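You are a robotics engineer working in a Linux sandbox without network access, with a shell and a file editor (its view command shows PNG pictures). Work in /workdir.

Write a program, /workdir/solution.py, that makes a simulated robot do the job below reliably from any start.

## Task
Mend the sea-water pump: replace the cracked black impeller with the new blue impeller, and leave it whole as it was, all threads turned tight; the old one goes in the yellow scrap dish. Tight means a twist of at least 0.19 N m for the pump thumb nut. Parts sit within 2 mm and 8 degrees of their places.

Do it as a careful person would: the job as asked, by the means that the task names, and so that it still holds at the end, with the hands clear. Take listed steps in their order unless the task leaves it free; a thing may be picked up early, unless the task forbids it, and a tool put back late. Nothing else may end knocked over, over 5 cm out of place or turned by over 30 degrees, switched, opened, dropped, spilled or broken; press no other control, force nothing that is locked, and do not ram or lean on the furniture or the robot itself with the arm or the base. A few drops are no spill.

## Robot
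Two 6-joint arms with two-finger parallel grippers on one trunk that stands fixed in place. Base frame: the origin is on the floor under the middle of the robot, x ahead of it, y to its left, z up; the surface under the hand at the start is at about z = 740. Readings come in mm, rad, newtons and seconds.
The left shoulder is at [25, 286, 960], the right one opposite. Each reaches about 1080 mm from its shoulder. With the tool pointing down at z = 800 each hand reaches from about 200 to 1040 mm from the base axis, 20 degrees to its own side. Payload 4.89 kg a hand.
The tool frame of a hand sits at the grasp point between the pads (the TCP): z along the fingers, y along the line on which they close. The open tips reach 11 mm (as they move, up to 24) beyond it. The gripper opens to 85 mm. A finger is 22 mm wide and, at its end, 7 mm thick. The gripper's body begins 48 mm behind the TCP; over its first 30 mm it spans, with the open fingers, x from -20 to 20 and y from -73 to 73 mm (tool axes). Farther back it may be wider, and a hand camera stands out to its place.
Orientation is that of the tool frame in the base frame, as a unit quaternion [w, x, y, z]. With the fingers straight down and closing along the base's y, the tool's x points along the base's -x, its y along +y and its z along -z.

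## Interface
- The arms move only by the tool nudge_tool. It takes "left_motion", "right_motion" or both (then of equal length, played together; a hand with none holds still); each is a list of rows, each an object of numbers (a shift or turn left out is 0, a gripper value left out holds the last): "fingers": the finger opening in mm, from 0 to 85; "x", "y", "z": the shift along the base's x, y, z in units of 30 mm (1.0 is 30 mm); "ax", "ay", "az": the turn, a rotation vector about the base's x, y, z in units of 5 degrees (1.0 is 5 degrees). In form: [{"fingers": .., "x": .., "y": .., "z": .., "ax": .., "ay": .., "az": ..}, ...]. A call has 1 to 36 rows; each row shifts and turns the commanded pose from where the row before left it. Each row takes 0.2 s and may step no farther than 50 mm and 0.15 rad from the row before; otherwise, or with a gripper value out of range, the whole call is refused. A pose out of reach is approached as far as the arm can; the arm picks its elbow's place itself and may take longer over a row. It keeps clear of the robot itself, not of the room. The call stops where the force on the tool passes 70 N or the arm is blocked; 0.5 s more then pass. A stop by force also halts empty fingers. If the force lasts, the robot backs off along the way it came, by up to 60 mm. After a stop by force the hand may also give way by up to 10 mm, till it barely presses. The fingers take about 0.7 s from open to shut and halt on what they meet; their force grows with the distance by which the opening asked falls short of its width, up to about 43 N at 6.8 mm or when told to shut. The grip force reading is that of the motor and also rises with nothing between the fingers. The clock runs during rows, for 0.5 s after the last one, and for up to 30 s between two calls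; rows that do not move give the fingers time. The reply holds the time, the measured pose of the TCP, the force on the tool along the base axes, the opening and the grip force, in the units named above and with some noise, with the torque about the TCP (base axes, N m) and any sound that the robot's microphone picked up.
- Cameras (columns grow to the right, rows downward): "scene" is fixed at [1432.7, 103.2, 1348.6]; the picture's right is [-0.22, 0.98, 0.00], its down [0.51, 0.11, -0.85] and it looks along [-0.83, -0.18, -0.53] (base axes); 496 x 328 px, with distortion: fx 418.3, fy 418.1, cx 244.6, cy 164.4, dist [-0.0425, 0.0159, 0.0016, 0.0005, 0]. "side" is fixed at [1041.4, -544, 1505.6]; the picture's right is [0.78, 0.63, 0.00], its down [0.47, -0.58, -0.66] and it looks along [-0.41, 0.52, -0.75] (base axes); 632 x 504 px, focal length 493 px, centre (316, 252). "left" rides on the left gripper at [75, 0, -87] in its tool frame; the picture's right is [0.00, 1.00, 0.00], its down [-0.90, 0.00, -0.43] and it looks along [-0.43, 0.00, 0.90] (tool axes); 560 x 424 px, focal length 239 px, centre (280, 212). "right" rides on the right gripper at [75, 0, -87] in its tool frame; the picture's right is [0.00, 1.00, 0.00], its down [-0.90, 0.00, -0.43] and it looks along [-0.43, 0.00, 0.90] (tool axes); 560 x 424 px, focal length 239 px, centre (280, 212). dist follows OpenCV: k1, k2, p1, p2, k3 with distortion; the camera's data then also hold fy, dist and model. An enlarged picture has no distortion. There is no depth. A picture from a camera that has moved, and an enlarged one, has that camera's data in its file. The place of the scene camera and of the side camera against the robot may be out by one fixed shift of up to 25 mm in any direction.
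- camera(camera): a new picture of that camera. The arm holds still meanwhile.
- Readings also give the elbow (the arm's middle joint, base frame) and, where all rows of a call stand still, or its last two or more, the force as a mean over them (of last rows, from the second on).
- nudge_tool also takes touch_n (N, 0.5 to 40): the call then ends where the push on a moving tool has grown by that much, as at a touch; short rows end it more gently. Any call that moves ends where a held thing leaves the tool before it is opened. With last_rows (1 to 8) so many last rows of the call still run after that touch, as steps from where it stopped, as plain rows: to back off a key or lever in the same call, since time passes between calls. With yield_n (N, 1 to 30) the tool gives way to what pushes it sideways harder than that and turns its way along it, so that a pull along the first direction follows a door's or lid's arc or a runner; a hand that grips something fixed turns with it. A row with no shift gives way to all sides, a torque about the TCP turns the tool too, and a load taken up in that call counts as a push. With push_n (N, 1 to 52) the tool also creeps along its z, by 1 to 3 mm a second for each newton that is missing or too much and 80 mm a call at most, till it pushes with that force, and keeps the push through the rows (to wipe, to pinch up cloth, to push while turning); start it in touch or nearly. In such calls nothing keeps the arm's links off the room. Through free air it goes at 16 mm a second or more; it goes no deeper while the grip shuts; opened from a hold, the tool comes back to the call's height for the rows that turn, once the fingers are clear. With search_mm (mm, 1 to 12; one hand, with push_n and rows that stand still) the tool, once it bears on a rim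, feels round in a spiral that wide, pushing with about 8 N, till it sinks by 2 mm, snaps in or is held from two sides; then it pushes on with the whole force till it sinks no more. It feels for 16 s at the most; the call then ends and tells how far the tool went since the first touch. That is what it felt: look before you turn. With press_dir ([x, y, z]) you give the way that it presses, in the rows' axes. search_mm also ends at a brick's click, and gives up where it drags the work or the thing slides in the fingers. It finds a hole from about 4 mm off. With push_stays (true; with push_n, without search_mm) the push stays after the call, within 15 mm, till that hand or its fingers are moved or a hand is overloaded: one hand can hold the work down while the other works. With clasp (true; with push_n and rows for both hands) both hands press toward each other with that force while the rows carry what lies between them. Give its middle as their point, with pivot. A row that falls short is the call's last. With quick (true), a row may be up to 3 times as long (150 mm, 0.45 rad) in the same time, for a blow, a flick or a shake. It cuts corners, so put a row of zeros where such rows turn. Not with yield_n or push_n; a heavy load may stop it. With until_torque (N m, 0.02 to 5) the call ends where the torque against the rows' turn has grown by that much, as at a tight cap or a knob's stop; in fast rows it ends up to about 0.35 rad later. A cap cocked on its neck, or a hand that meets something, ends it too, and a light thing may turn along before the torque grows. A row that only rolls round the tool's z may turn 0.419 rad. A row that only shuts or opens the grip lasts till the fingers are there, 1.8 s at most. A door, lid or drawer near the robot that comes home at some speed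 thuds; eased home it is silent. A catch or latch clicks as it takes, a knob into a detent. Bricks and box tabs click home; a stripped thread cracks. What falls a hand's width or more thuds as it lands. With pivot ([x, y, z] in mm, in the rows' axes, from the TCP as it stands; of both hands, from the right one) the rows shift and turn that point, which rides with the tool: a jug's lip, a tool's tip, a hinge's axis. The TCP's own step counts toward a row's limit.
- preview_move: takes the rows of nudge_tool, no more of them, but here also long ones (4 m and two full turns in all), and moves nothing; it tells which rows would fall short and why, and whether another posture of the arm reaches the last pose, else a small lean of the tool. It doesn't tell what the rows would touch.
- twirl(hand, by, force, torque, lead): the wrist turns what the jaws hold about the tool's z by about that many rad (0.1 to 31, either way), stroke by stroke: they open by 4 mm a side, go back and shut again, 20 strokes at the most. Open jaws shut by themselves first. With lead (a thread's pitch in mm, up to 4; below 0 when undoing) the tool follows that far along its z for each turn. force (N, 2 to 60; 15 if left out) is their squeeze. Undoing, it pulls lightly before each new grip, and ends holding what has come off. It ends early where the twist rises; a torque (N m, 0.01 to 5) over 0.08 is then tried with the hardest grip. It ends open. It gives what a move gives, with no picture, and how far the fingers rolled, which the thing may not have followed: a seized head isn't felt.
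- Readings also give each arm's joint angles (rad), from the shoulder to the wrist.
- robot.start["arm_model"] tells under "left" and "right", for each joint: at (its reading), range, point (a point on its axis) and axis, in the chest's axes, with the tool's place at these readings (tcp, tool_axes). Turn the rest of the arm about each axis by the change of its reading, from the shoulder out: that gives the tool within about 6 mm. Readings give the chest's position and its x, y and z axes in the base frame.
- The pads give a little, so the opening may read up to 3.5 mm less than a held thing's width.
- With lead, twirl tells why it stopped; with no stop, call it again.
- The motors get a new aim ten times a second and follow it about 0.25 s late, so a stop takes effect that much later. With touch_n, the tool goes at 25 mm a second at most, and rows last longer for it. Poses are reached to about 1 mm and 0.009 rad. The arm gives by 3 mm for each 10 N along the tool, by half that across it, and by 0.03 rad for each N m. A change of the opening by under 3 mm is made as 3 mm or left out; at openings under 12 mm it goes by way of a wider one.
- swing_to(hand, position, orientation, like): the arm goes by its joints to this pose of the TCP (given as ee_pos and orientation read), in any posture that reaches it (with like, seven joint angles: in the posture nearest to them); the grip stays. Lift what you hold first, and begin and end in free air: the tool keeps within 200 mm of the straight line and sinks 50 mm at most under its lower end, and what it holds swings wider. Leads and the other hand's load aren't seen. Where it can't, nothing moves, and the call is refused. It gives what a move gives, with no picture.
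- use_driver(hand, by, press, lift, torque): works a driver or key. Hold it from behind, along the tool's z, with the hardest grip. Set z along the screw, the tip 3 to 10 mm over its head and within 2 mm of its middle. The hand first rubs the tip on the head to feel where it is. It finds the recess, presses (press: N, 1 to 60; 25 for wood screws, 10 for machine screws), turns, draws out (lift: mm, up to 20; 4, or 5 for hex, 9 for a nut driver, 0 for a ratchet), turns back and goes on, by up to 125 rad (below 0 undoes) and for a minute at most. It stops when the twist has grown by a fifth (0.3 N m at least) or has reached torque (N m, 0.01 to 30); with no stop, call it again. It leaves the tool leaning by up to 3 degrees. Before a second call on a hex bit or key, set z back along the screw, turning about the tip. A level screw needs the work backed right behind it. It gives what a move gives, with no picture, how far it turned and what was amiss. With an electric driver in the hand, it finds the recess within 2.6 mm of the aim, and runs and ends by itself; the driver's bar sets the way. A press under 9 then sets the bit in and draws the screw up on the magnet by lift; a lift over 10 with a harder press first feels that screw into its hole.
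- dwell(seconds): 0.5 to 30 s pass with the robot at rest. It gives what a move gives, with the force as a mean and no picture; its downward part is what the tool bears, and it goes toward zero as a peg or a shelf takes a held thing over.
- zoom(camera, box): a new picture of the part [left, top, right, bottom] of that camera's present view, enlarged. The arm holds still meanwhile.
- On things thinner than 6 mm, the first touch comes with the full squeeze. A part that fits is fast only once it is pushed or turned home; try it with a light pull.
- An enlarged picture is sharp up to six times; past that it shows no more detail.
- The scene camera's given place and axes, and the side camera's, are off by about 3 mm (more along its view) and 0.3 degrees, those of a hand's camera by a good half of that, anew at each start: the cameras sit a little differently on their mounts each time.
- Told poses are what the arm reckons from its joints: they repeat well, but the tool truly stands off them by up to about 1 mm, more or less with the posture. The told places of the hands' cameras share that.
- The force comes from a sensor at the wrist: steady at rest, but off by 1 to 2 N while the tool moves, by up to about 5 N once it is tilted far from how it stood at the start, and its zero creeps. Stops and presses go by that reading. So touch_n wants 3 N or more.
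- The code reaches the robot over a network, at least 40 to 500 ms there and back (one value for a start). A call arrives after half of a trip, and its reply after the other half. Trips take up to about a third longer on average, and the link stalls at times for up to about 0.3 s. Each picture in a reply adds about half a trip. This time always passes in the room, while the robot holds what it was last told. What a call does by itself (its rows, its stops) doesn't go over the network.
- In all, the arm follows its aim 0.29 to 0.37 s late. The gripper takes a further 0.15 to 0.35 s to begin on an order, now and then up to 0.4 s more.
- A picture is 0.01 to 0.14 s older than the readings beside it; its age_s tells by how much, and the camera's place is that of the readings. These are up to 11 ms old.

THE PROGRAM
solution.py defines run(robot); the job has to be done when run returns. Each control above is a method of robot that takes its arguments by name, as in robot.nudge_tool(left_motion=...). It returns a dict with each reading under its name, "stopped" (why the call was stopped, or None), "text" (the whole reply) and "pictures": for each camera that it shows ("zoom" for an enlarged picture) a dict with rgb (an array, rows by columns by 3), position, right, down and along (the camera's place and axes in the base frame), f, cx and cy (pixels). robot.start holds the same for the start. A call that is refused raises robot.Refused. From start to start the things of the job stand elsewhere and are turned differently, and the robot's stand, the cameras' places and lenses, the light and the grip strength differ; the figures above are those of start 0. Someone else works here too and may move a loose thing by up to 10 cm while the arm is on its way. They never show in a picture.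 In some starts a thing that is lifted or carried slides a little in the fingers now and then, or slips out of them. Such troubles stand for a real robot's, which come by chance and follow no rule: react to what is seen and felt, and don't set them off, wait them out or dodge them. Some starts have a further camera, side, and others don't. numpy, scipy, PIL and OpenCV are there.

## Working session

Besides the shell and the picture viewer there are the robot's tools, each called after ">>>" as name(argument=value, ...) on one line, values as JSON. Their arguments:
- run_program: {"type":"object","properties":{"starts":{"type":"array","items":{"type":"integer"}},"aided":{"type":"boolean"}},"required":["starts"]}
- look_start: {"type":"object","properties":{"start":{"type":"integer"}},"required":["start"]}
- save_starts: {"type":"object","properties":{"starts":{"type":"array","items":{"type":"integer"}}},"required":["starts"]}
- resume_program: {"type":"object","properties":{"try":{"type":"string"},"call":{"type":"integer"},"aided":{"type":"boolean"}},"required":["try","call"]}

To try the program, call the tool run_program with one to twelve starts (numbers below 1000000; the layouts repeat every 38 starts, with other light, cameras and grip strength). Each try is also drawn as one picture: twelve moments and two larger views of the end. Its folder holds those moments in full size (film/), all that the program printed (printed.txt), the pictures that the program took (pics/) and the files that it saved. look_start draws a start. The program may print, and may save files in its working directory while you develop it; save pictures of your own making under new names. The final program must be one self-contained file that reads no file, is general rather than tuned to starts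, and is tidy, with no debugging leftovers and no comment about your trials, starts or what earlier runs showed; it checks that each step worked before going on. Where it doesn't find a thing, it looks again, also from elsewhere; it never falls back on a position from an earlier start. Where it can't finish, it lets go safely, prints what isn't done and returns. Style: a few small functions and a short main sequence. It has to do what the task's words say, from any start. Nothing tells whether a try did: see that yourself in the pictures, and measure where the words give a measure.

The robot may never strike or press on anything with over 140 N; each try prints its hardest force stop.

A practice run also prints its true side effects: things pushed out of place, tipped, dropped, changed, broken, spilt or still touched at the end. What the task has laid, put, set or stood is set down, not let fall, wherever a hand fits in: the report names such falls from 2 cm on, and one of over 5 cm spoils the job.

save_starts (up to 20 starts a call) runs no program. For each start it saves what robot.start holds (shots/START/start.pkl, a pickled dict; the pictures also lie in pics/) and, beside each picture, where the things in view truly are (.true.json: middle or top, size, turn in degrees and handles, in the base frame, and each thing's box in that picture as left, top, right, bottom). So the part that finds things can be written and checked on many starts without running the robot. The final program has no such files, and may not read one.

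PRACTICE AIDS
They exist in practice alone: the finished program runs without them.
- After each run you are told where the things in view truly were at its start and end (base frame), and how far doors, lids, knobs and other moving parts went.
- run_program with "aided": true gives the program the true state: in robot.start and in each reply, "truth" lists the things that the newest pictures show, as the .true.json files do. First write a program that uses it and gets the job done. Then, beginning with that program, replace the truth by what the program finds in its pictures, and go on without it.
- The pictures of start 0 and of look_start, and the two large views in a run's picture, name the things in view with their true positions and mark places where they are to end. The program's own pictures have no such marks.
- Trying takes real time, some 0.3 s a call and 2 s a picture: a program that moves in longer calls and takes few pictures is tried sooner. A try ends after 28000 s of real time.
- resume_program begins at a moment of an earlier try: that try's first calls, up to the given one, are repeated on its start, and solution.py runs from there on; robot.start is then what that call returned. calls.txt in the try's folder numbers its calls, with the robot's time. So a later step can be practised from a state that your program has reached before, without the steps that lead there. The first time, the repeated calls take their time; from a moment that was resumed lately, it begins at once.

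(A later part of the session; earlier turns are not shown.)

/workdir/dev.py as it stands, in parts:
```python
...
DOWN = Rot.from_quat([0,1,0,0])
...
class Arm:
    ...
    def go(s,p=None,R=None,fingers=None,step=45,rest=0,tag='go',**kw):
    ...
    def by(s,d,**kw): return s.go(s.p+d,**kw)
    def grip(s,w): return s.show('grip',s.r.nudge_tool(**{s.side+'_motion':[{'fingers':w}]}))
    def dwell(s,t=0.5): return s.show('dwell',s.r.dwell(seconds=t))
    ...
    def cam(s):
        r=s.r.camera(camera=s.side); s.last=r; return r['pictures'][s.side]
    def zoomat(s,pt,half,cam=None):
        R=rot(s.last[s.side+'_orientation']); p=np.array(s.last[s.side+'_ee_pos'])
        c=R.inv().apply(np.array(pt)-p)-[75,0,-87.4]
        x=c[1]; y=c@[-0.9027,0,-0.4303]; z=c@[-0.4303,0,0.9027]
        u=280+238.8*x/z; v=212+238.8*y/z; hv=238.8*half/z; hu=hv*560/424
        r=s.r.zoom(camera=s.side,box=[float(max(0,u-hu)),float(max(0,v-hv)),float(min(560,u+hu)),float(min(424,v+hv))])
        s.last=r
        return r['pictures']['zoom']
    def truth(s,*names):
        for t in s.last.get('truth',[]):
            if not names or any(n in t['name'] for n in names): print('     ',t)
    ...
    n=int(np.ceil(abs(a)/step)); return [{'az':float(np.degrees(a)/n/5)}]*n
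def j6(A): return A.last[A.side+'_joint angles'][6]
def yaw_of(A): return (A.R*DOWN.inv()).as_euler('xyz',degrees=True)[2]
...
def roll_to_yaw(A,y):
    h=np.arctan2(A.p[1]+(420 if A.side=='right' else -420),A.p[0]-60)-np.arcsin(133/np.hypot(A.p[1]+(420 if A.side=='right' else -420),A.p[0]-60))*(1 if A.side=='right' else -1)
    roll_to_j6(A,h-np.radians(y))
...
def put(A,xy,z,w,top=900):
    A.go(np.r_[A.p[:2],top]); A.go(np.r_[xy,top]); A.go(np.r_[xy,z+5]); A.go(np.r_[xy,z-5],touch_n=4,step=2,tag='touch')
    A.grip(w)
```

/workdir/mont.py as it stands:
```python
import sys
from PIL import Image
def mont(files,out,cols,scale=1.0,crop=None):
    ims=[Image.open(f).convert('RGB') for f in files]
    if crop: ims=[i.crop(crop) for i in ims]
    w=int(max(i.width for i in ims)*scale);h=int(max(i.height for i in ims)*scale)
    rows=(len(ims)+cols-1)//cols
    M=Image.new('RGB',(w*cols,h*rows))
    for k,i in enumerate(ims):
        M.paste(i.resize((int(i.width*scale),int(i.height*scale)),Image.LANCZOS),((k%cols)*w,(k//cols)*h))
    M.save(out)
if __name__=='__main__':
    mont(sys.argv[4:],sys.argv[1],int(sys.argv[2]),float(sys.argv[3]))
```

>>> run_program(starts=[0,1,3,4], aided=true)

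```text
start 0: the program ran to its end; ended at 291 s after 114 calls; force stops 0; side effects: none; picture: runs/007_start0/film.png
truly, at the start (base frame, mm): new blue impeller middle [637.0, 30.0, 760.0], turned 3.0 degrees; pump chamber middle [795.0, -104.0, 808.0], turned 180.0 degrees; pump cover middle [795.0, -104.0, 830.0], turned 180.0 degrees; pump thumb nut middle [795.0, -134.0, 833.0], turned 180.0 degrees; pump thumb nut middle [829.0, -76.0, 833.0], turned 180.0 degrees; pump thumb nut middle [761.0, -76.0, 833.0], turned 180.0 degrees; yellow scrap dish inside top [495.0, -90.0, 753.0], turned 180.0 degrees; pump leaflet middle [833.0, -377.0, 873.0], turned 179.0 degrees; yellow scrap dish middle [495.0, -90.0, 761.0], turned 180.0 degrees; pump pedestal middle [795.0, -95.0, 793.0], turned 180.0 degrees
truly, at the end (base frame, mm): new blue impeller middle [637.0, 30.0, 760.0], turned 3.0 degrees; pump chamber middle [795.0, -105.0, 808.0], turned 180.0 degrees; pump cover middle [625.0, -110.0, 758.0], turned 180.0 degrees; pump thumb nut middle [575.0, -186.0, 756.0], turned 93.0 degrees; pump thumb nut middle [620.0, -186.0, 756.0], turned 80.0 degrees; pump thumb nut middle [666.0, -185.0, 756.0], turned 81.0 degrees; cracked black impeller middle [795.0, -96.0, 806.0], turned 180.0 degrees; yellow scrap dish inside top [495.0, -90.0, 753.0], turned 180.0 degrees; pump pedestal middle [795.0, -96.0, 793.0], turned 180.0 degrees; pump kit board middle [795.0, -70.0, 744.0], turned 180.0 degrees; pump leaflet middle [833.0, -377.0, 873.0], turned 179.0 degrees; yellow scrap dish middle [495.0, -90.0, 761.0], turned 180.0 degrees

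start 1: the program crashed; ended at 93 s after 37 calls; force stops 0; side effects: pm nut2 is still touched; picture: runs/007_start1/film.png
truly, at the start (base frame, mm): new blue impeller middle [608.0, 174.0, 760.0], turned -136.0 degrees; pump chamber middle [795.0, 46.0, 808.0], turned 180.0 degrees; pump cover middle [795.0, 46.0, 830.0], turned 180.0 degrees; pump thumb nut middle [795.0, 16.0, 833.0], turned 180.0 degrees; pump thumb nut middle [829.0, 74.0, 833.0], turned 180.0 degrees; pump thumb nut middle [761.0, 74.0, 833.0], turned 180.0 degrees; yellow scrap dish inside top [495.0, 60.0, 753.0], turned 180.0 degrees; pump leaflet middle [760.0, -224.0, 873.0], turned -175.0 degrees
truly, at the end (base frame, mm): new blue impeller middle [608.0, 174.0, 760.0], turned -136.0 degrees; pump chamber middle [795.0, 46.0, 808.0], turned 180.0 degrees; pump cover middle [795.0, 46.0, 830.0], turned 180.0 degrees; pump thumb nut middle [795.0, 16.0, 833.0], turned 180.0 degrees; pump thumb nut middle [829.0, 75.0, 833.0], turned 180.0 degrees; pump thumb nut middle [743.0, 59.0, 855.0], turned -98.0 degrees; yellow scrap dish inside top [495.0, 60.0, 753.0], turned 180.0 degrees; pump pedestal middle [795.0, 55.0, 793.0], turned 180.0 degrees; pump kit board middle [795.0, 80.0, 744.0], turned 180.0 degrees; yellow scrap dish middle [495.0, 60.0, 761.0], turned 180.0 degrees; pump leaflet middle [760.0, -224.0, 873.0], turned -175.0 degrees
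Traceback (most recent call last):
  File "solution.py", line 101, in run
    put(A,s,749+15+11,34,top=890)
    ~~~^^^^^^^^^^^^^^^^^^^^^^^^^^
  File "solution.py", line 84, in put
    A.go(np.r_[A.p[:2],top]); A.go(np.r_[xy,top]); A.go(np.r_[xy,z+5]); A.go(np.r_[xy,z-5],touch_n=4,step=2,tag='touch')
                                                                        ~~~~^^^^^^^^^^^^^^^^^^^^^^^^^^^^^^^^^^^^^^^^^^^^
  File "solution.py", line 28, in go
    r=s.show(tag,s.r.nudge_tool(**{s.side+'_motion':[row]*n+[{}]*rest},**kw))
                 ~~~~~~~~~~~~~~^^^^^^^^^^^^^^^^^^^^^^^^^^^^^^^^^^^^^^^^^^^^^
Refused: the rows must be a list of 1 to 36 entries

start 3: the program ran to its end; ended at 268 s after 112 calls; force stops 0; side effects: none; picture: runs/007_start3/film.png
truly, at the start (base frame, mm): new blue impeller middle [642.0, 16.0, 760.0], turned 49.0 degrees; pump chamber middle [795.0, -54.0, 808.0], turned 180.0 degrees; pump cover middle [795.0, -54.0, 830.0], turned 180.0 degrees; pump thumb nut middle [795.0, -84.0, 833.0], turned 180.0 degrees; pump thumb nut middle [829.0, -26.0, 833.0], turned 180.0 degrees; pump thumb nut middle [761.0, -26.0, 833.0], turned 180.0 degrees; yellow scrap dish inside top [495.0, -40.0, 753.0], turned 180.0 degrees; pump leaflet middle [762.0, -314.0, 873.0], turned -178.0 degrees; pump pedestal middle [795.0, -45.0, 793.0], turned 180.0 degrees; yellow scrap dish middle [495.0, -40.0, 761.0], turned 180.0 degrees; pump kit board middle [795.0, -20.0, 744.0], turned 180.0 degrees
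truly, at the end (base frame, mm): new blue impeller middle [642.0, 16.0, 760.0], turned 49.0 degrees; pump chamber middle [795.0, -54.0, 808.0], turned -180.0 degrees; pump cover middle [626.0, -59.0, 758.0], turned 180.0 degrees; pump thumb nut middle [575.0, -135.0, 756.0], turned 91.0 degrees; pump thumb nut middle [620.0, -134.0, 756.0], turned 86.0 degrees; pump thumb nut middle [666.0, -135.0, 756.0], turned 85.0 degrees; cracked black impeller middle [795.0, -45.0, 806.0], turned 180.0 degrees; yellow scrap dish inside top [495.0, -40.0, 753.0], turned 180.0 degrees; pump pedestal middle [795.0, -45.0, 793.0], turned 180.0 degrees; pump kit board middle [795.0, -20.0, 744.0], turned 180.0 degrees; pump leaflet middle [762.0, -314.0, 873.0], turned -178.0 degrees; yellow scrap dish middle [495.0, -40.0, 761.0], turned 180.0 degrees

start 4: the program crashed; ended at 91 s after 33 calls; force stops 0; side effects: pm nut2 is still touched; picture: runs/007_start4/film.png
truly, at the start (base frame, mm): new blue impeller middle [648.0, 172.0, 760.0], turned 134.0 degrees; pump chamber middle [795.0, 46.0, 808.0], turned 180.0 degrees; pump cover middle [795.0, 46.0, 830.0], turned 180.0 degrees; pump thumb nut middle [795.0, 16.0, 833.0], turned 180.0 degrees; pump thumb nut middle [829.0, 74.0, 833.0], turned 180.0 degrees; pump thumb nut middle [761.0, 74.0, 833.0], turned 180.0 degrees; yellow scrap dish inside top [495.0, 60.0, 753.0], turned 180.0 degrees; pump leaflet middle [753.0, -221.0, 873.0], turned -180.0 degrees; yellow scrap dish middle [495.0, 60.0, 761.0], turned 180.0 degrees; pump pedestal middle [795.0, 55.0, 793.0], turned 180.0 degrees
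truly, at the end (base frame, mm): new blue impeller middle [648.0, 172.0, 760.0], turned 134.0 degrees; pump chamber middle [795.0, 46.0, 808.0], turned 180.0 degrees; pump cover middle [795.0, 46.0, 830.0], turned 180.0 degrees; pump thumb nut middle [795.0, 16.0, 833.0], turned 180.0 degrees; pump thumb nut middle [829.0, 75.0, 833.0], turned 180.0 degrees; pump thumb nut middle [743.0, 60.0, 856.0], turned -104.0 degrees; yellow scrap dish inside top [495.0, 60.0, 753.0], turned 180.0 degrees; pump pedestal middle [795.0, 55.0, 793.0], turned 180.0 degrees; pump kit board middle [795.0, 80.0, 744.0], turned 180.0 degrees; yellow scrap dish middle [495.0, 60.0, 761.0], turned 180.0 degrees; pump leaflet middle [753.0, -221.0, 873.0], turned -180.0 degrees
Traceback (most recent call last):
  File "solution.py", line 101, in run
    put(A,s,749+15+11,34,top=890)
    ~~~^^^^^^^^^^^^^^^^^^^^^^^^^^
  File "solution.py", line 84, in put
    A.go(np.r_[A.p[:2],top]); A.go(np.r_[xy,top]); A.go(np.r_[xy,z+5]); A.go(np.r_[xy,z-5],touch_n=4,step=2,tag='touch')
                                                                        ~~~~^^^^^^^^^^^^^^^^^^^^^^^^^^^^^^^^^^^^^^^^^^^^
  File "solution.py", line 28, in go
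    r=s.show(tag,s.r.nudge_tool(**{s.side+'_motion':[row]*n+[{}]*rest},**kw))
                 ~~~~~~~~~~~~~~^^^^^^^^^^^^^^^^^^^^^^^^^^^^^^^^^^^^^^^^^^^^^
Refused: the rows must be a list of 1 to 36 entries
```

```bash
cd /workdir; ls runs; grep -v "^stroke\|^go \|^roll" runs/007_start0/log.txt | cut -c1-200
```

```text
003_start2
004_start0
005_start0
006_start0
006_start38
007_start0
007_start1
007_start3
007_start4
pull       t=68.0 p=[761.1, -74.8, 860.2] e=[  0.12  -0.23 176.79] F=[-2.1, 0.4, -5.8] T=[-0.05, 0.16, 0.02] w=24.8 g=41.7 j6=-2.801 stop=None 
pull       t=79.6 p=[761.6, -75.1, 863.1] e=[  0.23   0.01 176.68] F=[-0.1, 0.5, -0.1] T=[-0.07, -0.02, 0.0] w=24.8 g=41.9 j6=-2.798 stop=None 
      {'name': 'pump thumb nut', 'centre': [762.0, -76.0, 843.0], 'size': [25.0, 25.0, 15.0], 'yaw': -102.0, 'tilt': 1, 'foot_top_z': [835.0, 850.0]}
touch      t=91.9 p=[665.2, -184.5, 776.8] e=[ 0.   -0.11 -0.11] F=[0.0, 0.0, 1.6] T=[0.02, 0.0, 0.0] w=24.8 g=41.4 j6=0.166 stop=stopped in row 4 (right hand): the force on the tool changed by as muc
grip       t=93.6 p=[665.2, -184.5, 776.8] e=[ 0.   -0.11 -0.11] F=[0.5, 0.1, 1.4] T=[-0.02, 0.06, 0.01] w=34.4 g=0.1 j6=0.166 stop=None 
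      {'name': 'pump thumb nut', 'centre': [666.0, -185.0, 756.0], 'size': [25.0, 25.0, 15.0], 'yaw': 81.0, 'tilt': 0, 'foot_top_z': [749.0, 764.0]}
pull       t=163.0 p=[828.6, -75.7, 863.1] e=[ -0.11  -0.12 175.07] F=[0.5, 0.4, -0.2] T=[-0.08, 0.09, -0.01] w=24.4 g=41.7 j6=-2.796 stop=None 
      {'name': 'pump thumb nut', 'centre': [829.0, -76.0, 843.0], 'size': [25.0, 25.0, 15.0], 'yaw': -105.0, 'tilt': 0, 'foot_top_z': [835.0, 850.0]}
touch      t=175.7 p=[620.2, -185.4, 776.5] e=[ 0.    0.   -0.11] F=[0.1, 0.2, 0.4] T=[-0.01, -0.01, 0.01] w=24.4 g=41.9 j6=0.176 stop=stopped in row 4 (right hand): the force on the tool changed by a
grip       t=177.2 p=[620.1, -185.4, 776.5] e=[ 0.    0.   -0.11] F=[0.2, 0.0, 0.4] T=[-0.01, 0.04, 0.01] w=34.4 g=0.1 j6=0.176 stop=None 
      {'name': 'pump thumb nut', 'centre': [620.0, -186.0, 756.0], 'size': [25.0, 25.0, 15.0], 'yaw': 80.0, 'tilt': 0, 'foot_top_z': [749.0, 764.0]}
pull       t=244.9 p=[795.1, -133.6, 863.6] e=[ -0.11  -0.01 171.74] F=[-0.3, 0.4, -0.3] T=[-0.07, -0.02, 0.0] w=24.8 g=41.6 j6=-2.798 stop=None 
      {'name': 'pump thumb nut', 'centre': [795.0, -134.0, 843.0], 'size': [25.0, 25.0, 15.0], 'yaw': -95.0, 'tilt': 0, 'foot_top_z': [835.0, 850.0]}
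touch      t=257.6 p=[574.3, -185.0, 777.1] e=[ 0.23 -0.11 -0.23] F=[-0.2, 0.4, 1.1] T=[-0.03, 0.01, 0.01] w=24.8 g=42.5 j6=0.192 stop=stopped in row 4 (right hand): the force on the tool changed by a
grip       t=258.9 p=[574.2, -185.0, 777.1] e=[ 0.23 -0.11 -0.23] F=[0.0, 0.6, 0.6] T=[-0.08, 0.02, 0.01] w=33.6 g=0.1 j6=0.192 stop=None 
      {'name': 'pump thumb nut', 'centre': [575.0, -186.0, 756.0], 'size': [25.0, 25.0, 15.0], 'yaw': 93.0, 'tilt': 0, 'foot_top_z': [749.0, 764.0]}
grip       t=267.5 p=[795.5, -95.2, 853.7] e=[ 0.23 -0.11 -0.34] F=[0.0, -0.3, 0.5] T=[-0.02, 0.03, 0.01] w=20.8 g=42.3 j6=0.251 stop=None 
      {'name': 'pump cover', 'centre': [795.0, -105.0, 830.0], 'size': [83.0, 76.0, 19.0], 'yaw': 180.0, 'tilt': 0, 'foot_top_z': [821.0, 840.0]}
      {'name': 'pump chamber', 'centre': [795.0, -105.0, 808.0], 'size': [108.0, 76.0, 26.0], 'yaw': 180.0, 'tilt': 0, 'foot_top_z': [795.0, 821.0]}
      {'name': 'pump cover', 'centre': [795.0, -105.0, 859.0], 'size': [83.0, 76.0, 19.0], 'yaw': 180.0, 'tilt': 0, 'foot_top_z': [850.0, 869.0]}
touch      t=279.0 p=[625.2, -99.8, 781.7] e=[ 0.23 -0.11 -0.23] F=[0.2, 0.1, -1.2] T=[-0.02, 0.04, 0.02] w=20.8 g=42.8 j6=0.311 stop=stopped in row 4 (right hand): the force on the tool changed by as
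grip       t=280.5 p=[625.3, -99.9, 781.6] e=[ 0.23 -0.11 -0.23] F=[0.0, 0.0, 0.7] T=[0.01, 0.01, 0.02] w=34.0 g=0.1 j6=0.311 stop=None 
      {'name': 'pump cover', 'centre': [625.0, -110.0, 758.0], 'size': [83.0, 76.0, 19.0], 'yaw': 180.0, 'tilt': 0, 'foot_top_z': [749.0, 768.0]}
      {'name': 'new blue impeller', 'centre': [637.0, 30.0, 760.0], 'size': [44.0, 40.0, 22.0], 'yaw': 3.0, 'tilt': 0, 'foot_top_z': [749.0, 771.0]}
      {'name': 'pump chamber', 'centre': [795.0, -105.0, 808.0], 'size': [108.0, 76.0, 26.0], 'yaw': 180.0, 'tilt': 0, 'foot_top_z': [795.0, 821.0]}
      {'name': 'pump cover', 'centre': [625.0, -110.0, 758.0], 'size': [83.0, 76.0, 19.0], 'yaw': 180.0, 'tilt': 0, 'foot_top_z': [749.0, 768.0]}
      {'name': 'pump thumb nut', 'centre': [575.0, -186.0, 756.0], 'size': [25.0, 25.0, 15.0], 'yaw': 93.0, 'tilt': 0, 'foot_top_z': [749.0, 764.0]}
      {'name': 'pump thumb nut', 'centre': [620.0, -186.0, 756.0], 'size': [25.0, 25.0, 15.0], 'yaw': 80.0, 'tilt': 0, 'foot_top_z': [749.0, 764.0]}
      {'name': 'pump thumb nut', 'centre': [666.0, -185.0, 756.0], 'size': [25.0, 25.0, 15.0], 'yaw': 81.0, 'tilt': 0, 'foot_top_z': [749.0, 764.0]}
      {'name': 'cracked black impeller', 'centre': [795.0, -96.0, 806.0], 'size': [44.0, 40.0, 22.0], 'yaw': 180.0, 'tilt': 0, 'foot_top_z': [795.0, 817.0]}
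      {'name': 'yellow scrap dish inside', 'top': [495.0, -90.0, 753.0], 'size': [104.0, 104.0], 'yaw': 180.0}
      {'name': 'pump pedestal', 'centre': [795.0, -96.0, 793.0], 'size': [190.0, 140.0, 88.0], 'yaw': 180.0, 'tilt': 0, 'foot_top_z': [749.0, 837.0]}
      {'name': 'pump kit board', 'centre': [795.0, -70.0, 744.0], 'size': [840.0, 330.0, 9.0], 'yaw': 180.0, 'tilt': 0, 'foot_top_z': [740.0, 749.0]}
      {'name': 'pump leaflet', 'centre': [833.0, -377.0, 873.0], 'size': [420.0, 193.0, 265.0], 'yaw': 179.0, 'tilt': 0, 'foot_top_z': [740.0, 1005.0]}
      {'name': 'yellow scrap dish', 'centre': [495.0, -90.0, 761.0], 'size': [110.0, 110.0, 25.0], 'yaw': 180.0, 'tilt': 0, 'foot_top_z': [749.0, 774.0]}
```

```bash
cd /workdir; tail -5 runs/007_start1/log.txt | cut -c1-500; tail -4 runs/007_start4/log.txt | cut -c1-500;  grep "^stroke" runs/007_start0/log.txt | cut -c1-130 | head -22; P=runs/007_start0/pics; python3 mont.py v/a.png 3 1 $(ls $P/*zoom.png | tail -9)
```

```text
go         t=88.9 p=[762.5, 77.9, 890.2] e=[  0.56   0.1  159.38] F=[0.3, 0.2, 0.4] T=[-0.01, 0.05, -0.01] w=24.2 g=32.1 j6=3.06 stop=None 
roll       t=89.9 p=[763.2, 78.8, 890.2] e=[  0.56   0.1  159.38] F=[0.5, 0.4, 0.4] T=[-0.06, 0.05, -0.01] w=24.2 g=32.5 j6=3.058 stop=None ['left hand out of reach, approached as far as the arm can: row 1 (row 1: joint 6 at its end (1 is at the shoulder); short by 1.0 mm and 0.367 rad)']
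go         t=91.0 p=[763.1, 78.7, 890.2] e=[  0.56   0.1  159.38] F=[0.3, 0.5, 0.4] T=[-0.06, 0.03, -0.02] w=24.2 g=32.3 j6=3.058 stop=None 
go         t=92.0 p=[755.6, 71.1, 890.4] e=[  0.94  -0.06 158.91] F=[0.5, 0.4, 0.2] T=[-0.04, 0.07, 0.01] w=24.2 g=32.6 j6=3.06 stop=None ['left hand out of reach, approached as far as the arm can: row 1 (row 1: joint 6 at its end (1 is at the shoulder); short by 26.0 mm and 0.017 rad)']
go         t=93.1 p=[744.6, 60.3, 876.3] e=[  1.22   0.35 157.97] F=[0.8, 0.5, 0.6] T=[-0.07, 0.1, 0.0] w=24.2 g=32.9 j6=3.058 stop=None ['left hand out of reach, approached as far as the arm can: row 1 (row 1: joint 6 at its end (1 is at the shoulder); short by 24.0 mm and 0.017 rad)']
roll       t=87.4 p=[761.8, 79.8, 890.2] e=[  0.79   0.14 159.38] F=[0.0, 0.2, -0.4] T=[-0.04, -0.01, -0.02] w=24.7 g=36.8 j6=3.056 stop=None ['left hand out of reach, approached as far as the arm can: row 1 (row 1: joint 6 at its end (1 is at the shoulder); short by 1.0 mm and 0.367 rad)']
go         t=88.5 p=[761.7, 79.8, 890.0] e=[  0.79   0.14 159.38] F=[-0.3, -0.1, -0.7] T=[0.0, -0.05, -0.02] w=24.7 g=37.3 j6=3.056 stop=None 
go         t=89.5 p=[754.5, 71.8, 890.0] e=[  0.77   0.26 158.91] F=[-0.1, 0.0, 0.3] T=[-0.01, -0.01, 0.0] w=24.7 g=36.7 j6=3.06 stop=None ['left hand out of reach, approached as far as the arm can: row 1 (row 1: joint 6 at its end (1 is at the shoulder); short by 26.0 mm and 0.017 rad)']
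go         t=90.6 p=[744.4, 60.3, 876.5] e=[  1.51   0.06 157.85] F=[0.1, 0.2, 0.2] T=[-0.02, 0.01, 0.0] w=24.7 g=36.2 j6=3.058 stop=None ['left hand out of reach, approached as far as the arm can: row 1 (row 1: joint 6 at its end (1 is at the shoulder); short by 24.0 mm and 0.017 rad)']
stroke     t=23.4 p=[761.1, -74.8, 860.5] e=[  0.12  -0.34 176.56] F=[-2.7, 2.7, -1.8] T=[-0.02, 0.04, -0.03] w=24.4 g=40.7 j6=-2.
stroke     t=32.2 p=[761.4, -74.8, 860.4] e=[  0.12  -0.11 176.79] F=[0.4, 0.7, -2.3] T=[0.0, 0.06, -0.02] w=24.8 g=41.6 j6=-2.801
stroke     t=40.5 p=[761.4, -74.8, 860.7] e=[  0.11   0.   176.45] F=[0.1, 1.3, -2.5] T=[-0.06, 0.04, -0.02] w=24.8 g=42.2 j6=-2.7
stroke     t=48.7 p=[761.4, -74.8, 860.3] e=[  0.12  -0.11 176.91] F=[-0.3, 0.5, -3.1] T=[0.03, 0.03, -0.02] w=24.4 g=41.7 j6=-2.8
stroke     t=57.0 p=[761.3, -74.9, 860.2] e=[  0.11   0.   176.56] F=[-0.4, 1.2, -5.5] T=[-0.07, 0.04, -0.02] w=24.4 g=41.1 j6=-2.
stroke     t=66.6 p=[761.1, -74.9, 860.2] e=[  0.12  -0.23 176.91] F=[-3.4, 2.0, -0.9] T=[-0.06, 0.19, -0.02] w=24.8 g=41.6 j6=-2.
stroke     t=78.0 p=[761.9, -75.1, 861.3] e=[  0.23   0.01 176.79] F=[-0.4, 0.8, 0.3] T=[-0.04, 0.02, 0.0] w=24.8 g=42.5 j6=-2.801
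stroke     t=108.6 p=[828.2, -75.1, 860.7] e=[ -0.22  -0.24 175.19] F=[0.0, 3.7, -1.3] T=[-0.08, 0.01, -0.03] w=24.4 g=40.2 j6=-2.
stroke     t=117.3 p=[828.1, -75.1, 859.9] e=[ -0.1   -0.23 175.07] F=[-2.5, 2.4, -3.4] T=[-0.1, 0.15, -0.04] w=24.8 g=41.7 j6=-2.
stroke     t=126.2 p=[828.4, -75.2, 859.9] e=[ -0.23  -0.01 175.19] F=[-0.1, 3.7, -3.3] T=[-0.04, -0.03, -0.02] w=24.8 g=42.1 j6=-
stroke     t=135.1 p=[828.1, -75.1, 859.9] e=[ -0.11  -0.   175.07] F=[-2.8, 1.8, -2.7] T=[0.06, 0.05, -0.03] w=24.4 g=41.6 j6=-2.
stroke     t=144.0 p=[828.5, -75.2, 860.2] e=[ -0.11  -0.12 175.19] F=[-0.2, 2.6, -1.4] T=[0.01, 0.01, -0.04] w=24.8 g=41.9 j6=-2.
stroke     t=152.4 p=[828.1, -75.2, 859.8] e=[ -0.22  -0.24 175.3 ] F=[-3.5, 2.5, -3.3] T=[0.18, 0.02, -0.02] w=24.8 g=41.9 j6=-2.
stroke     t=161.5 p=[828.5, -75.5, 861.3] e=[ -0.22  -0.24 175.3 ] F=[-0.3, 3.0, -0.3] T=[0.04, 0.03, 0.0] w=24.4 g=42.7 j6=-2.8 
stroke     t=190.6 p=[794.5, -133.6, 859.7] e=[ -0.23  -0.02 171.62] F=[-0.4, 0.5, -5.1] T=[-0.06, 0.03, -0.02] w=24.8 g=41.8 j6=-
stroke     t=199.6 p=[794.5, -133.5, 860.0] e=[  0.02  -0.23 171.74] F=[-1.2, 0.8, -3.2] T=[-0.05, -0.02, -0.02] w=24.4 g=41.4 j6=
stroke     t=208.1 p=[794.7, -133.5, 859.7] e=[  0.24  -0.1  171.85] F=[-0.1, 0.7, -5.8] T=[-0.13, 0.04, -0.03] w=24.4 g=41.4 j6=-
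stroke     t=217.1 p=[794.7, -133.6, 859.9] e=[ -0.11  -0.01 171.74] F=[-0.8, 0.1, -3.4] T=[-0.03, 0.0, -0.02] w=24.8 g=42.0 j6=-2
stroke     t=225.7 p=[794.7, -133.6, 860.1] e=[ -0.13   0.22 171.74] F=[-0.4, -0.1, -3.0] T=[-0.04, 0.08, -0.02] w=24.8 g=41.8 j6=
stroke     t=234.2 p=[794.7, -133.5, 859.9] e=[  0.12  -0.11 171.62] F=[-0.1, 0.0, -5.4] T=[-0.01, 0.03, -0.02] w=24.4 g=41.8 j6=-
stroke     t=243.5 p=[794.9, -133.6, 861.6] e=[ -0.11  -0.01 171.98] F=[0.2, -0.3, 0.2] T=[0.05, 0.03, 0.01] w=24.8 g=42.2 j6=-2.8
```

View /workdir/v/a.png

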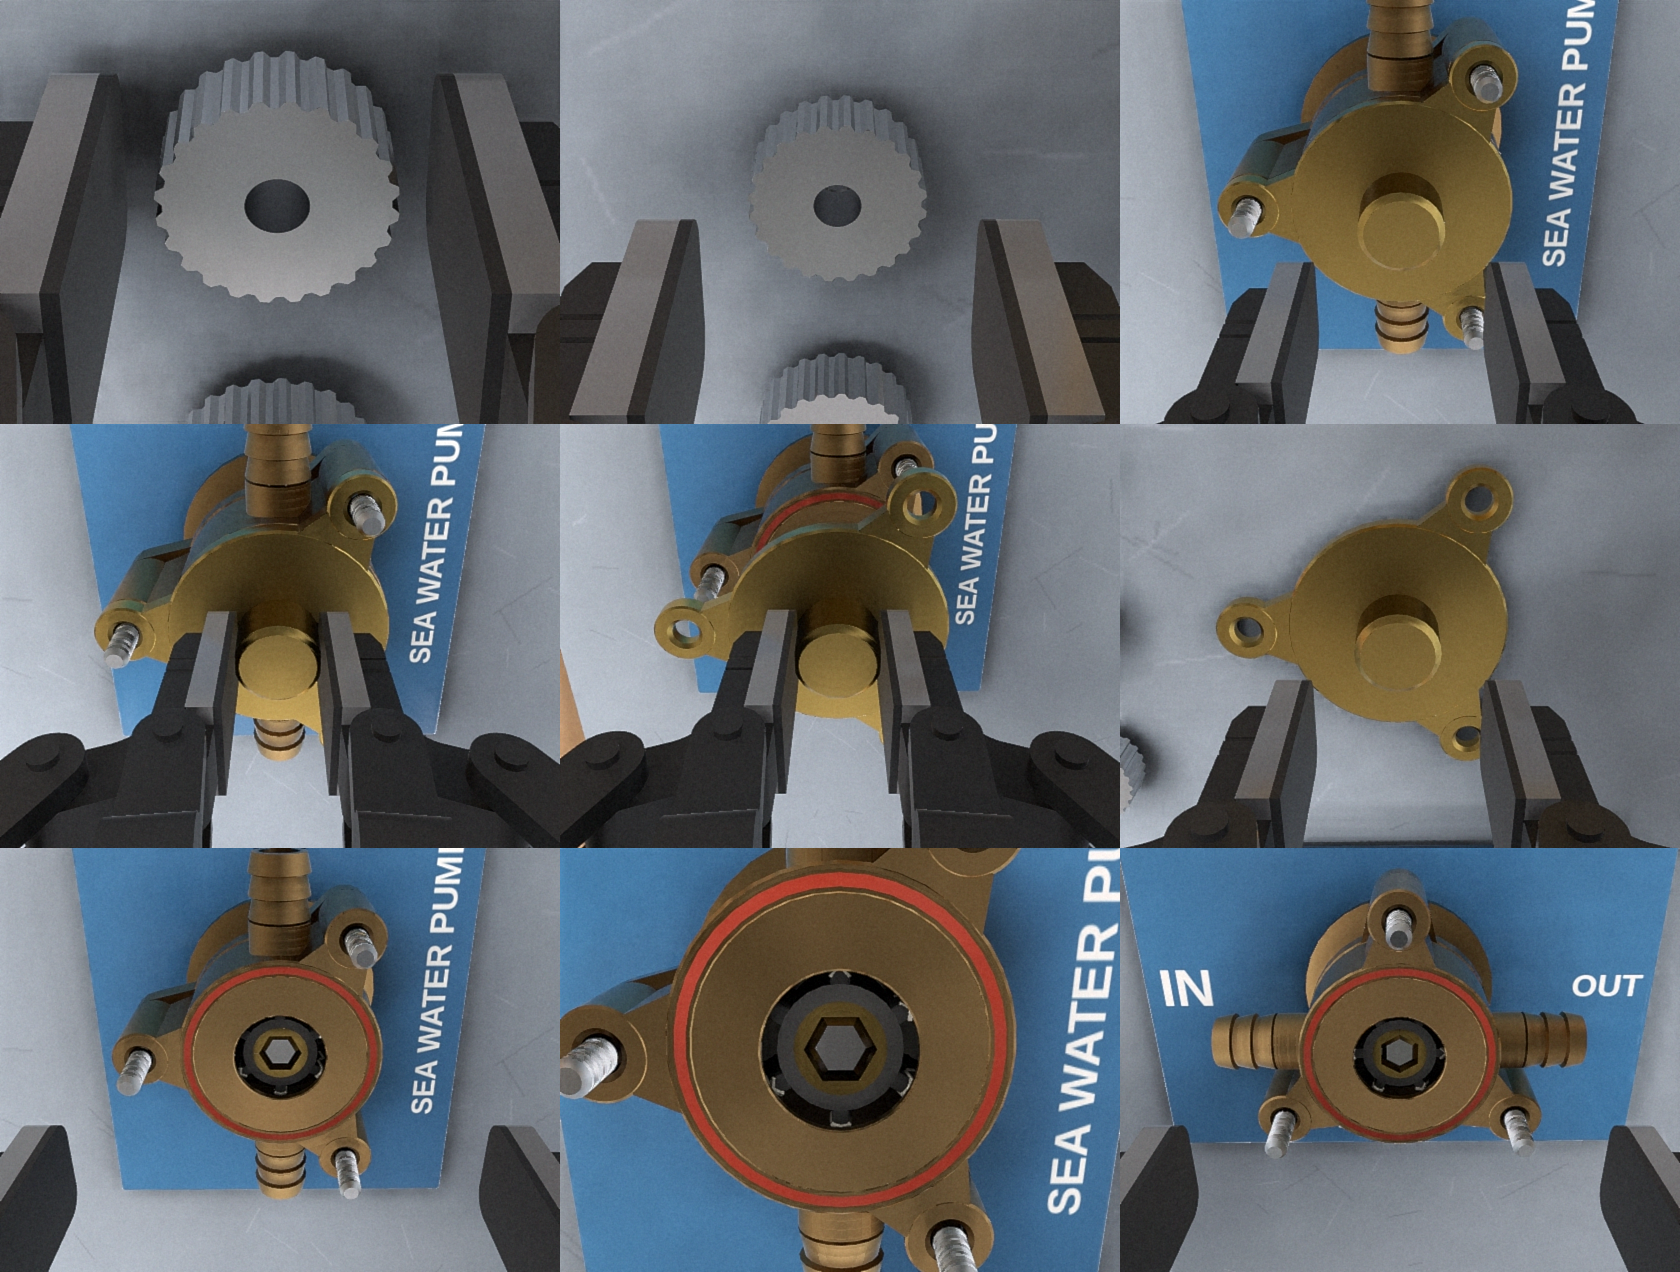

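```bash
cd /workdir; python3 - <<'E'
s=open('dev.py').read()
s=s.replace("def j6(A): return A.last[A.side+'_joint angles'][6]","def j6(A): return A.last[A.side+'_joint angles'][6]*(1 if A.side=='right' else -1)")
open('dev.py','w').write(s)
E
cat > e.py <<'E'
def run(robot):
    c=np.array([795.2,-95.4,841]); A=Arm(robot,'right')
    roll_to_yaw(A,0)
    g=c+[0,-9,0]
    A.go(g+[0,0,20],DOWN); A.zoomat(c-[0,0,20],55)
    A.go(np.r_[g[:2],819],step=10,rest=2); A.zoomat(c-[0,0,20],55)
    A.grip(60); A.dwell(); A.zoomat(c-[0,0,20],55); A.truth('chamber')
    A.by([0,0,3],step=2,rest=2); A.by([0,0,17],step=5,rest=2);A.by([0,0,30],step=10,rest=2)
    A.zoomat(c+[0,0,30],55); A.truth('chamber','black')
    s=c[:2]+[-30,120]
    put(A,s,749+26-2,85,top=875)
    A.by([0,0,45]); A.zoomat(np.r_[s+[0,9],775],55); A.truth('chamber')
    A.go(np.r_[s,880]); A.go(c+[0,0,30],fingers=52);  A.zoomat(c-[0,0,24],50)
    A.go(c+[30,0,30]);  A.zoomat(c-[0,0,24],30)
    A.go(np.r_[c[:2],850])
    A.go(np.r_[c[:2],824],step=8,rest=2); A.zoomat(c-[0,0,24],35)
    A.grip(25); A.dwell(); A.zoomat(c-[0,0,24],35); A.truth('black')
    for i in range(3): A.by([0,0,3],step=2,rest=2)
    A.truth('black','pedestal')
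    A.by([0,0,40],step=8,rest=2); A.zoomat(A.p-[0,0,7],35); A.truth('black','pedestal')
    put(A,[495,-90],753+22+7,52,top=875); A.truth('black')
    A.go([495,-90,880]); A.cam()
    A.go(c+[0,0,40]); A.zoomat(c-[0,0,24],50)
    A.go(c+[45,0,30]);  A.zoomat(c-[0,0,24],25)
    A.go([637,30,880]); A.go([637,30,815]); A.zoomat([637,30,771],35); A.go([637+45,30,815]); A.zoomat([637,30,771],35); A.truth()
E
cat dev.py e.py > solution.py
```

```text
(no output)
```

>>> resume_program(try="007_start0", call=114, aided=true)

```text
start 0: the program ran to its end; ended at 357 s after 51 calls; force stops 1, the hardest at 70 N; side effects: none; picture: runs/008_start0/film.png
truly, at the start (base frame, mm): new blue impeller middle [637.0, 30.0, 760.0], turned 3.0 degrees; pump chamber middle [795.0, -104.0, 808.0], turned 180.0 degrees; pump cover middle [795.0, -104.0, 830.0], turned 180.0 degrees; pump thumb nut middle [795.0, -134.0, 833.0], turned 180.0 degrees; pump thumb nut middle [829.0, -76.0, 833.0], turned 180.0 degrees; pump thumb nut middle [761.0, -76.0, 833.0], turned 180.0 degrees; yellow scrap dish inside top [495.0, -90.0, 753.0], turned 180.0 degrees; pump leaflet middle [833.0, -377.0, 873.0], turned 179.0 degrees; yellow scrap dish middle [495.0, -90.0, 761.0], turned 180.0 degrees; pump pedestal middle [795.0, -95.0, 793.0], turned 180.0 degrees
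truly, at the end (base frame, mm): new blue impeller middle [637.0, 30.0, 760.0], turned 3.0 degrees; pump chamber middle [766.0, 24.0, 762.0], turned 180.0 degrees; pump cover middle [625.0, -110.0, 758.0], turned 180.0 degrees; pump thumb nut middle [575.0, -185.0, 756.0], turned 93.0 degrees; pump thumb nut middle [620.0, -186.0, 756.0], turned 80.0 degrees; pump thumb nut middle [667.0, -185.0, 756.0], turned 81.0 degrees; cracked black impeller middle [796.0, -95.0, 806.0], turned 180.0 degrees; yellow scrap dish inside top [495.0, -90.0, 753.0], turned 180.0 degrees; pump kit board middle [795.0, -70.0, 744.0], turned 180.0 degrees; pump pedestal middle [795.0, -95.0, 793.0], turned 180.0 degrees; yellow scrap dish middle [495.0, -90.0, 761.0], turned 180.0 degrees; pump leaflet middle [833.0, -377.0, 873.0], turned 179.0 degrees
```

```bash
cd /workdir; cut -c1-150 runs/008_start0/log.txt | head -48; P=runs/008_start0/pics; ls $P/*zoom.png | wc -l; python3 mont.py v/a.png 4 0.85 $(ls $P/*zoom.png | tail -14)
```

```text
roll       t=292.7 p=[795.0, -95.5, 880.3] e=[ 0.11 -0.11 -0.34] F=[0.1, 0.4, 0.3] T=[-0.05, 0.02, 0.0] w=84.8 g=0.0 j6=0.253 stop=None 
go         t=293.9 p=[795.0, -103.9, 861.3] e=[-0.34 -0.23 -0.11] F=[-0.1, 0.3, 0.5] T=[-0.04, -0.01, 0.01] w=84.8 g=0.0 j6=0.241 stop=None 
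go         t=296.5 p=[795.0, -104.1, 819.4] e=[-0.34 -0.23 -0.11] F=[0.1, 0.3, 0.9] T=[-0.05, 0.02, 0.02] w=84.8 g=0.1 j6=0.241 stop=None 
grip       t=298.6 p=[795.0, -104.1, 819.5] e=[-0.34 -0.11 -0.11] F=[-0.5, 0.7, 0.7] T=[0.01, -0.03, 0.04] w=75.6 g=42.8 j6=0.241 stop=None 
dwell      t=299.9 p=[795.0, -104.1, 819.5] e=[-0.34 -0.11 -0.11] F=[-0.1, -1.2, 1.0] T=[0.04, -0.01, 0.02] w=75.6 g=43.2 j6=0.241 stop=None 
      {'name': 'pump chamber', 'centre': [795.0, -105.0, 808.0], 'size': [108.0, 76.0, 26.0], 'yaw': 180.0, 'tilt': 0, 'foot_top_z': [795.0, 821.0]}
go         t=302.0 p=[794.8, -104.2, 821.0] e=[-0.34 -0.11 -0.11] F=[0.3, 0.3, -4.3] T=[-0.09, 0.05, 0.01] w=75.6 g=42.4 j6=0.241 stop=None 
go         t=304.1 p=[794.7, -104.3, 838.5] e=[-0.34 -0.11 -0.11] F=[-0.2, 0.0, -4.5] T=[-0.04, -0.03, 0.01] w=75.6 g=43.2 j6=0.241 stop=None 
go         t=306.0 p=[795.0, -104.6, 868.7] e=[-0.34 -0.11 -0.11] F=[-0.1, 0.5, -5.1] T=[-0.12, 0.0, 0.01] w=75.6 g=42.3 j6=0.241 stop=None 
      {'name': 'pump chamber', 'centre': [795.0, -105.0, 857.0], 'size': [108.0, 76.0, 26.0], 'yaw': 180.0, 'tilt': 0, 'foot_top_z': [844.0, 870.0]}
      {'name': 'cracked black impeller', 'centre': [795.0, -96.0, 806.0], 'size': [44.0, 40.0, 22.0], 'yaw': 180.0, 'tilt': 0, 'foot_top_z': [795.0, 8
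go         t=307.5 p=[795.0, -103.5, 874.7] e=[-0.34 -0.11 -0.11] F=[0.2, 0.1, -4.4] T=[-0.06, 0.04, 0.0] w=75.6 g=42.6 j6=0.243 stop=None 
go         t=309.8 p=[765.8, 24.3, 875.5] e=[-0.34 -0.11 -0.11] F=[-0.2, 0.1, -4.5] T=[-0.07, -0.03, 0.01] w=75.6 g=42.5 j6=0.403 stop=None 
go         t=312.1 p=[765.0, 25.1, 778.6] e=[-0.34 -0.11 -0.11] F=[0.6, 0.5, -4.4] T=[-0.12, 0.09, 0.01] w=75.6 g=43.0 j6=0.405 stop=None 
touch      t=313.9 p=[765.3, 24.9, 773.5] e=[-0.34 -0.11 -0.11] F=[-1.4, 0.2, -1.2] T=[0.0, -0.12, 0.04] w=75.6 g=42.3 j6=0.405 stop=stopped in row 5 
grip       t=315.4 p=[765.3, 24.9, 773.6] e=[-0.34 -0.23 -0.11] F=[-0.3, 0.3, 0.7] T=[-0.04, -0.03, 0.01] w=85.3 g=0.0 j6=0.405 stop=None 
go         t=316.4 p=[764.6, 24.7, 818.5] e=[-0.34 -0.23 -0.11] F=[0.6, 0.5, 0.4] T=[-0.08, 0.1, 0.01] w=85.3 g=0.0 j6=0.405 stop=None 
      {'name': 'pump chamber', 'centre': [766.0, 24.0, 762.0], 'size': [108.0, 76.0, 26.0], 'yaw': 180.0, 'tilt': 0, 'foot_top_z': [749.0, 775.0]}
go         t=318.1 p=[764.9, 25.0, 880.4] e=[-0.34 -0.23 -0.11] F=[0.5, 0.1, 0.4] T=[-0.02, 0.09, -0.01] w=85.3 g=0.0 j6=0.405 stop=None 
go         t=319.7 p=[795.0, -95.5, 871.3] e=[-0.34 -0.23 -0.11] F=[0.2, 0.1, 0.4] T=[-0.03, 0.05, 0.01] w=52.1 g=0.0 j6=0.251 stop=None 
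go         t=321.2 p=[824.7, -95.4, 870.9] e=[-0.34 -0.11  0.  ] F=[-0.5, 0.1, -0.2] T=[-0.01, -0.08, -0.01] w=52.1 g=0.1 j6=0.243 stop=None 
go         t=322.7 p=[795.8, -95.3, 852.3] e=[-0.46 -0.46  0.  ] F=[2.8, 0.7, 4.8] T=[-0.11, 0.0, 0.09] w=52.1 g=0.1 j6=0.251 stop=None 
go         t=325.4 p=[795.8, -97.0, 849.3] e=[-3.32 -0.93 -0.32] F=[-9.7, -7.3, 46.9] T=[-1.72, 0.15, -0.1] w=56.5 g=14.7 j6=0.271 stop=None 
grip       t=327.4 p=[794.5, -95.9, 842.4] e=[-2.98 -0.12 -0.23] F=[-0.2, -0.8, 3.5] T=[0.02, 0.01, 0.02] w=24.8 g=0.0 j6=0.267 stop=stopped in row 1 
dwell      t=328.6 p=[794.9, -96.0, 842.5] e=[-2.86 -0.   -0.11] F=[-2.0, -0.7, 2.9] T=[-0.05, 0.02, 0.02] w=24.8 g=0.1 j6=0.265 stop=None ['stops so 
      {'name': 'cracked black impeller', 'centre': [796.0, -95.0, 806.0], 'size': [44.0, 40.0, 22.0], 'yaw': 180.0, 'tilt': 1, 'foot_top_z': [795.0, 8
go         t=330.7 p=[795.0, -96.1, 843.3] e=[-2.86 -0.12 -0.23] F=[-0.3, 0.1, 0.0] T=[-0.02, -0.04, 0.0] w=24.8 g=0.0 j6=0.265 stop=None ['stops so f
go         t=332.4 p=[794.8, -95.9, 847.3] e=[-2.86 -0.12 -0.23] F=[0.0, 0.5, 0.0] T=[-0.08, 0.01, 0.0] w=24.8 g=0.1 j6=0.265 stop=None ['stops so far
go         t=334.1 p=[794.9, -95.9, 850.1] e=[-2.86 -0.12 -0.23] F=[-0.1, -0.1, 0.4] T=[0.02, 0.0, 0.0] w=24.8 g=0.1 j6=0.265 stop=None ['stops so far
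      {'name': 'cracked black impeller', 'centre': [796.0, -95.0, 806.0], 'size': [44.0, 40.0, 22.0], 'yaw': 180.0, 'tilt': 0, 'foot_top_z': [795.0, 8
      {'name': 'pump pedestal', 'centre': [795.0, -95.0, 793.0], 'size': [190.0, 140.0, 88.0], 'yaw': 180.0, 'tilt': 0, 'foot_top_z': [749.0, 837.0]}
go         t=336.4 p=[794.9, -96.1, 890.1] e=[-2.86 -0.12 -0.23] F=[0.5, 0.0, 0.3] T=[0.0, 0.07, -0.01] w=24.8 g=0.0 j6=0.265 stop=None ['stops so far
      {'name': 'cracked black impeller', 'centre': [796.0, -95.0, 806.0], 'size': [44.0, 40.0, 22.0], 'yaw': 180.0, 'tilt': 0, 'foot_top_z': [795.0, 8
      {'name': 'pump pedestal', 'centre': [795.0, -95.0, 793.0], 'size': [190.0, 140.0, 88.0], 'yaw': 180.0, 'tilt': 0, 'foot_top_z': [749.0, 837.0]}
go         t=337.9 p=[794.7, -96.1, 892.1] e=[-2.86 -0.12 -0.23] F=[-0.3, -0.1, 0.3] T=[0.01, -0.05, -0.01] w=24.8 g=0.2 j6=0.265 stop=None ['stops so
go         t=340.2 p=[494.3, -90.6, 891.7] e=[-2.86 -0.35 -0.22] F=[0.2, 0.3, 0.4] T=[-0.05, 0.04, 0.0] w=24.8 g=0.0 j6=0.426 stop=None ['stops so far
go         t=341.5 p=[495.0, -90.4, 803.9] e=[-2.98 -0.01 -0.23] F=[0.1, 0.2, 0.8] T=[-0.02, 0.0, 0.0] w=24.8 g=0.1 j6=0.426 stop=None ['stops so far:
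touch      t=343.4 p=[495.2, -90.5, 793.7] e=[-2.86 -0.12 -0.23] F=[0.0, -0.1, 0.6] T=[0.02, 0.01, 0.01] w=24.8 g=0.0 j6=0.424 stop=None ['stops so fa
grip       t=345.1 p=[495.2, -90.5, 793.8] e=[-2.86 -0.12 -0.23] F=[0.0, -0.1, 0.6] T=[0.0, 0.0, 0.01] w=52.1 g=0.0 j6=0.424 stop=None ['stops so far:
      {'name': 'cracked black impeller', 'centre': [796.0, -95.0, 806.0], 'size': [44.0, 40.0, 22.0], 'yaw': 180.0, 'tilt': 0, 'foot_top_z': [795.0, 8
go         t=346.5 p=[494.9, -90.8, 897.2] e=[-2.86 -0.12 -0.23] F=[-0.1, -0.1, 0.2] T=[0.0, 0.01, -0.02] w=52.1 g=0.0 j6=0.424 stop=None ['stops so f
go         t=349.2 p=[795.6, -95.9, 898.0] e=[-2.86  0.11 -0.23] F=[0.1, 0.2, 0.8] T=[-0.03, 0.01, -0.01] w=52.1 g=0.0 j6=0.265 stop=None ['stops so f
go         t=350.9 p=[839.5, -95.8, 888.0] e=[-2.86 -0.01 -0.23] F=[-0.1, 0.2, 0.8] T=[-0.03, -0.02, 0.01] w=52.1 g=0.0 j6=0.251 stop=None ['stops so 
go         t=353.4 p=[636.7, 29.0, 896.9] e=[-2.98 -0.23 -0.22] F=[0.6, -0.1, 0.4] T=[0.01, 0.08, 0.0] w=52.1 g=0.1 j6=0.497 stop=None ['stops so far:
go         t=354.8 p=[636.5, 28.9, 832.0] e=[-2.86 -0.12 -0.23] F=[-0.3, 0.3, 0.4] T=[-0.04, -0.05, 0.02] w=52.1 g=0.0 j6=0.496 stop=None ['stops so f
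go         t=356.3 p=[681.9, 29.3, 831.9] e=[-2.86 -0.01 -0.23] F=[0.2, -0.2, 0.8] T=[0.03, 0.02, -0.01] w=52.1 g=0.0 j6=0.468 stop=None ['stops so fa
      {'name': 'new blue impeller', 'centre': [637.0, 30.0, 760.0], 'size': [44.0, 40.0, 22.0], 'yaw': 3.0, 'tilt': 0, 'foot_top_z': [749.0, 771.0]}
      {'name': 'pump chamber', 'centre': [766.0, 24.0, 762.0], 'size': [108.0, 76.0, 26.0], 'yaw': 180.0, 'tilt': 0, 'foot_top_z': [749.0, 775.0]}
15
```

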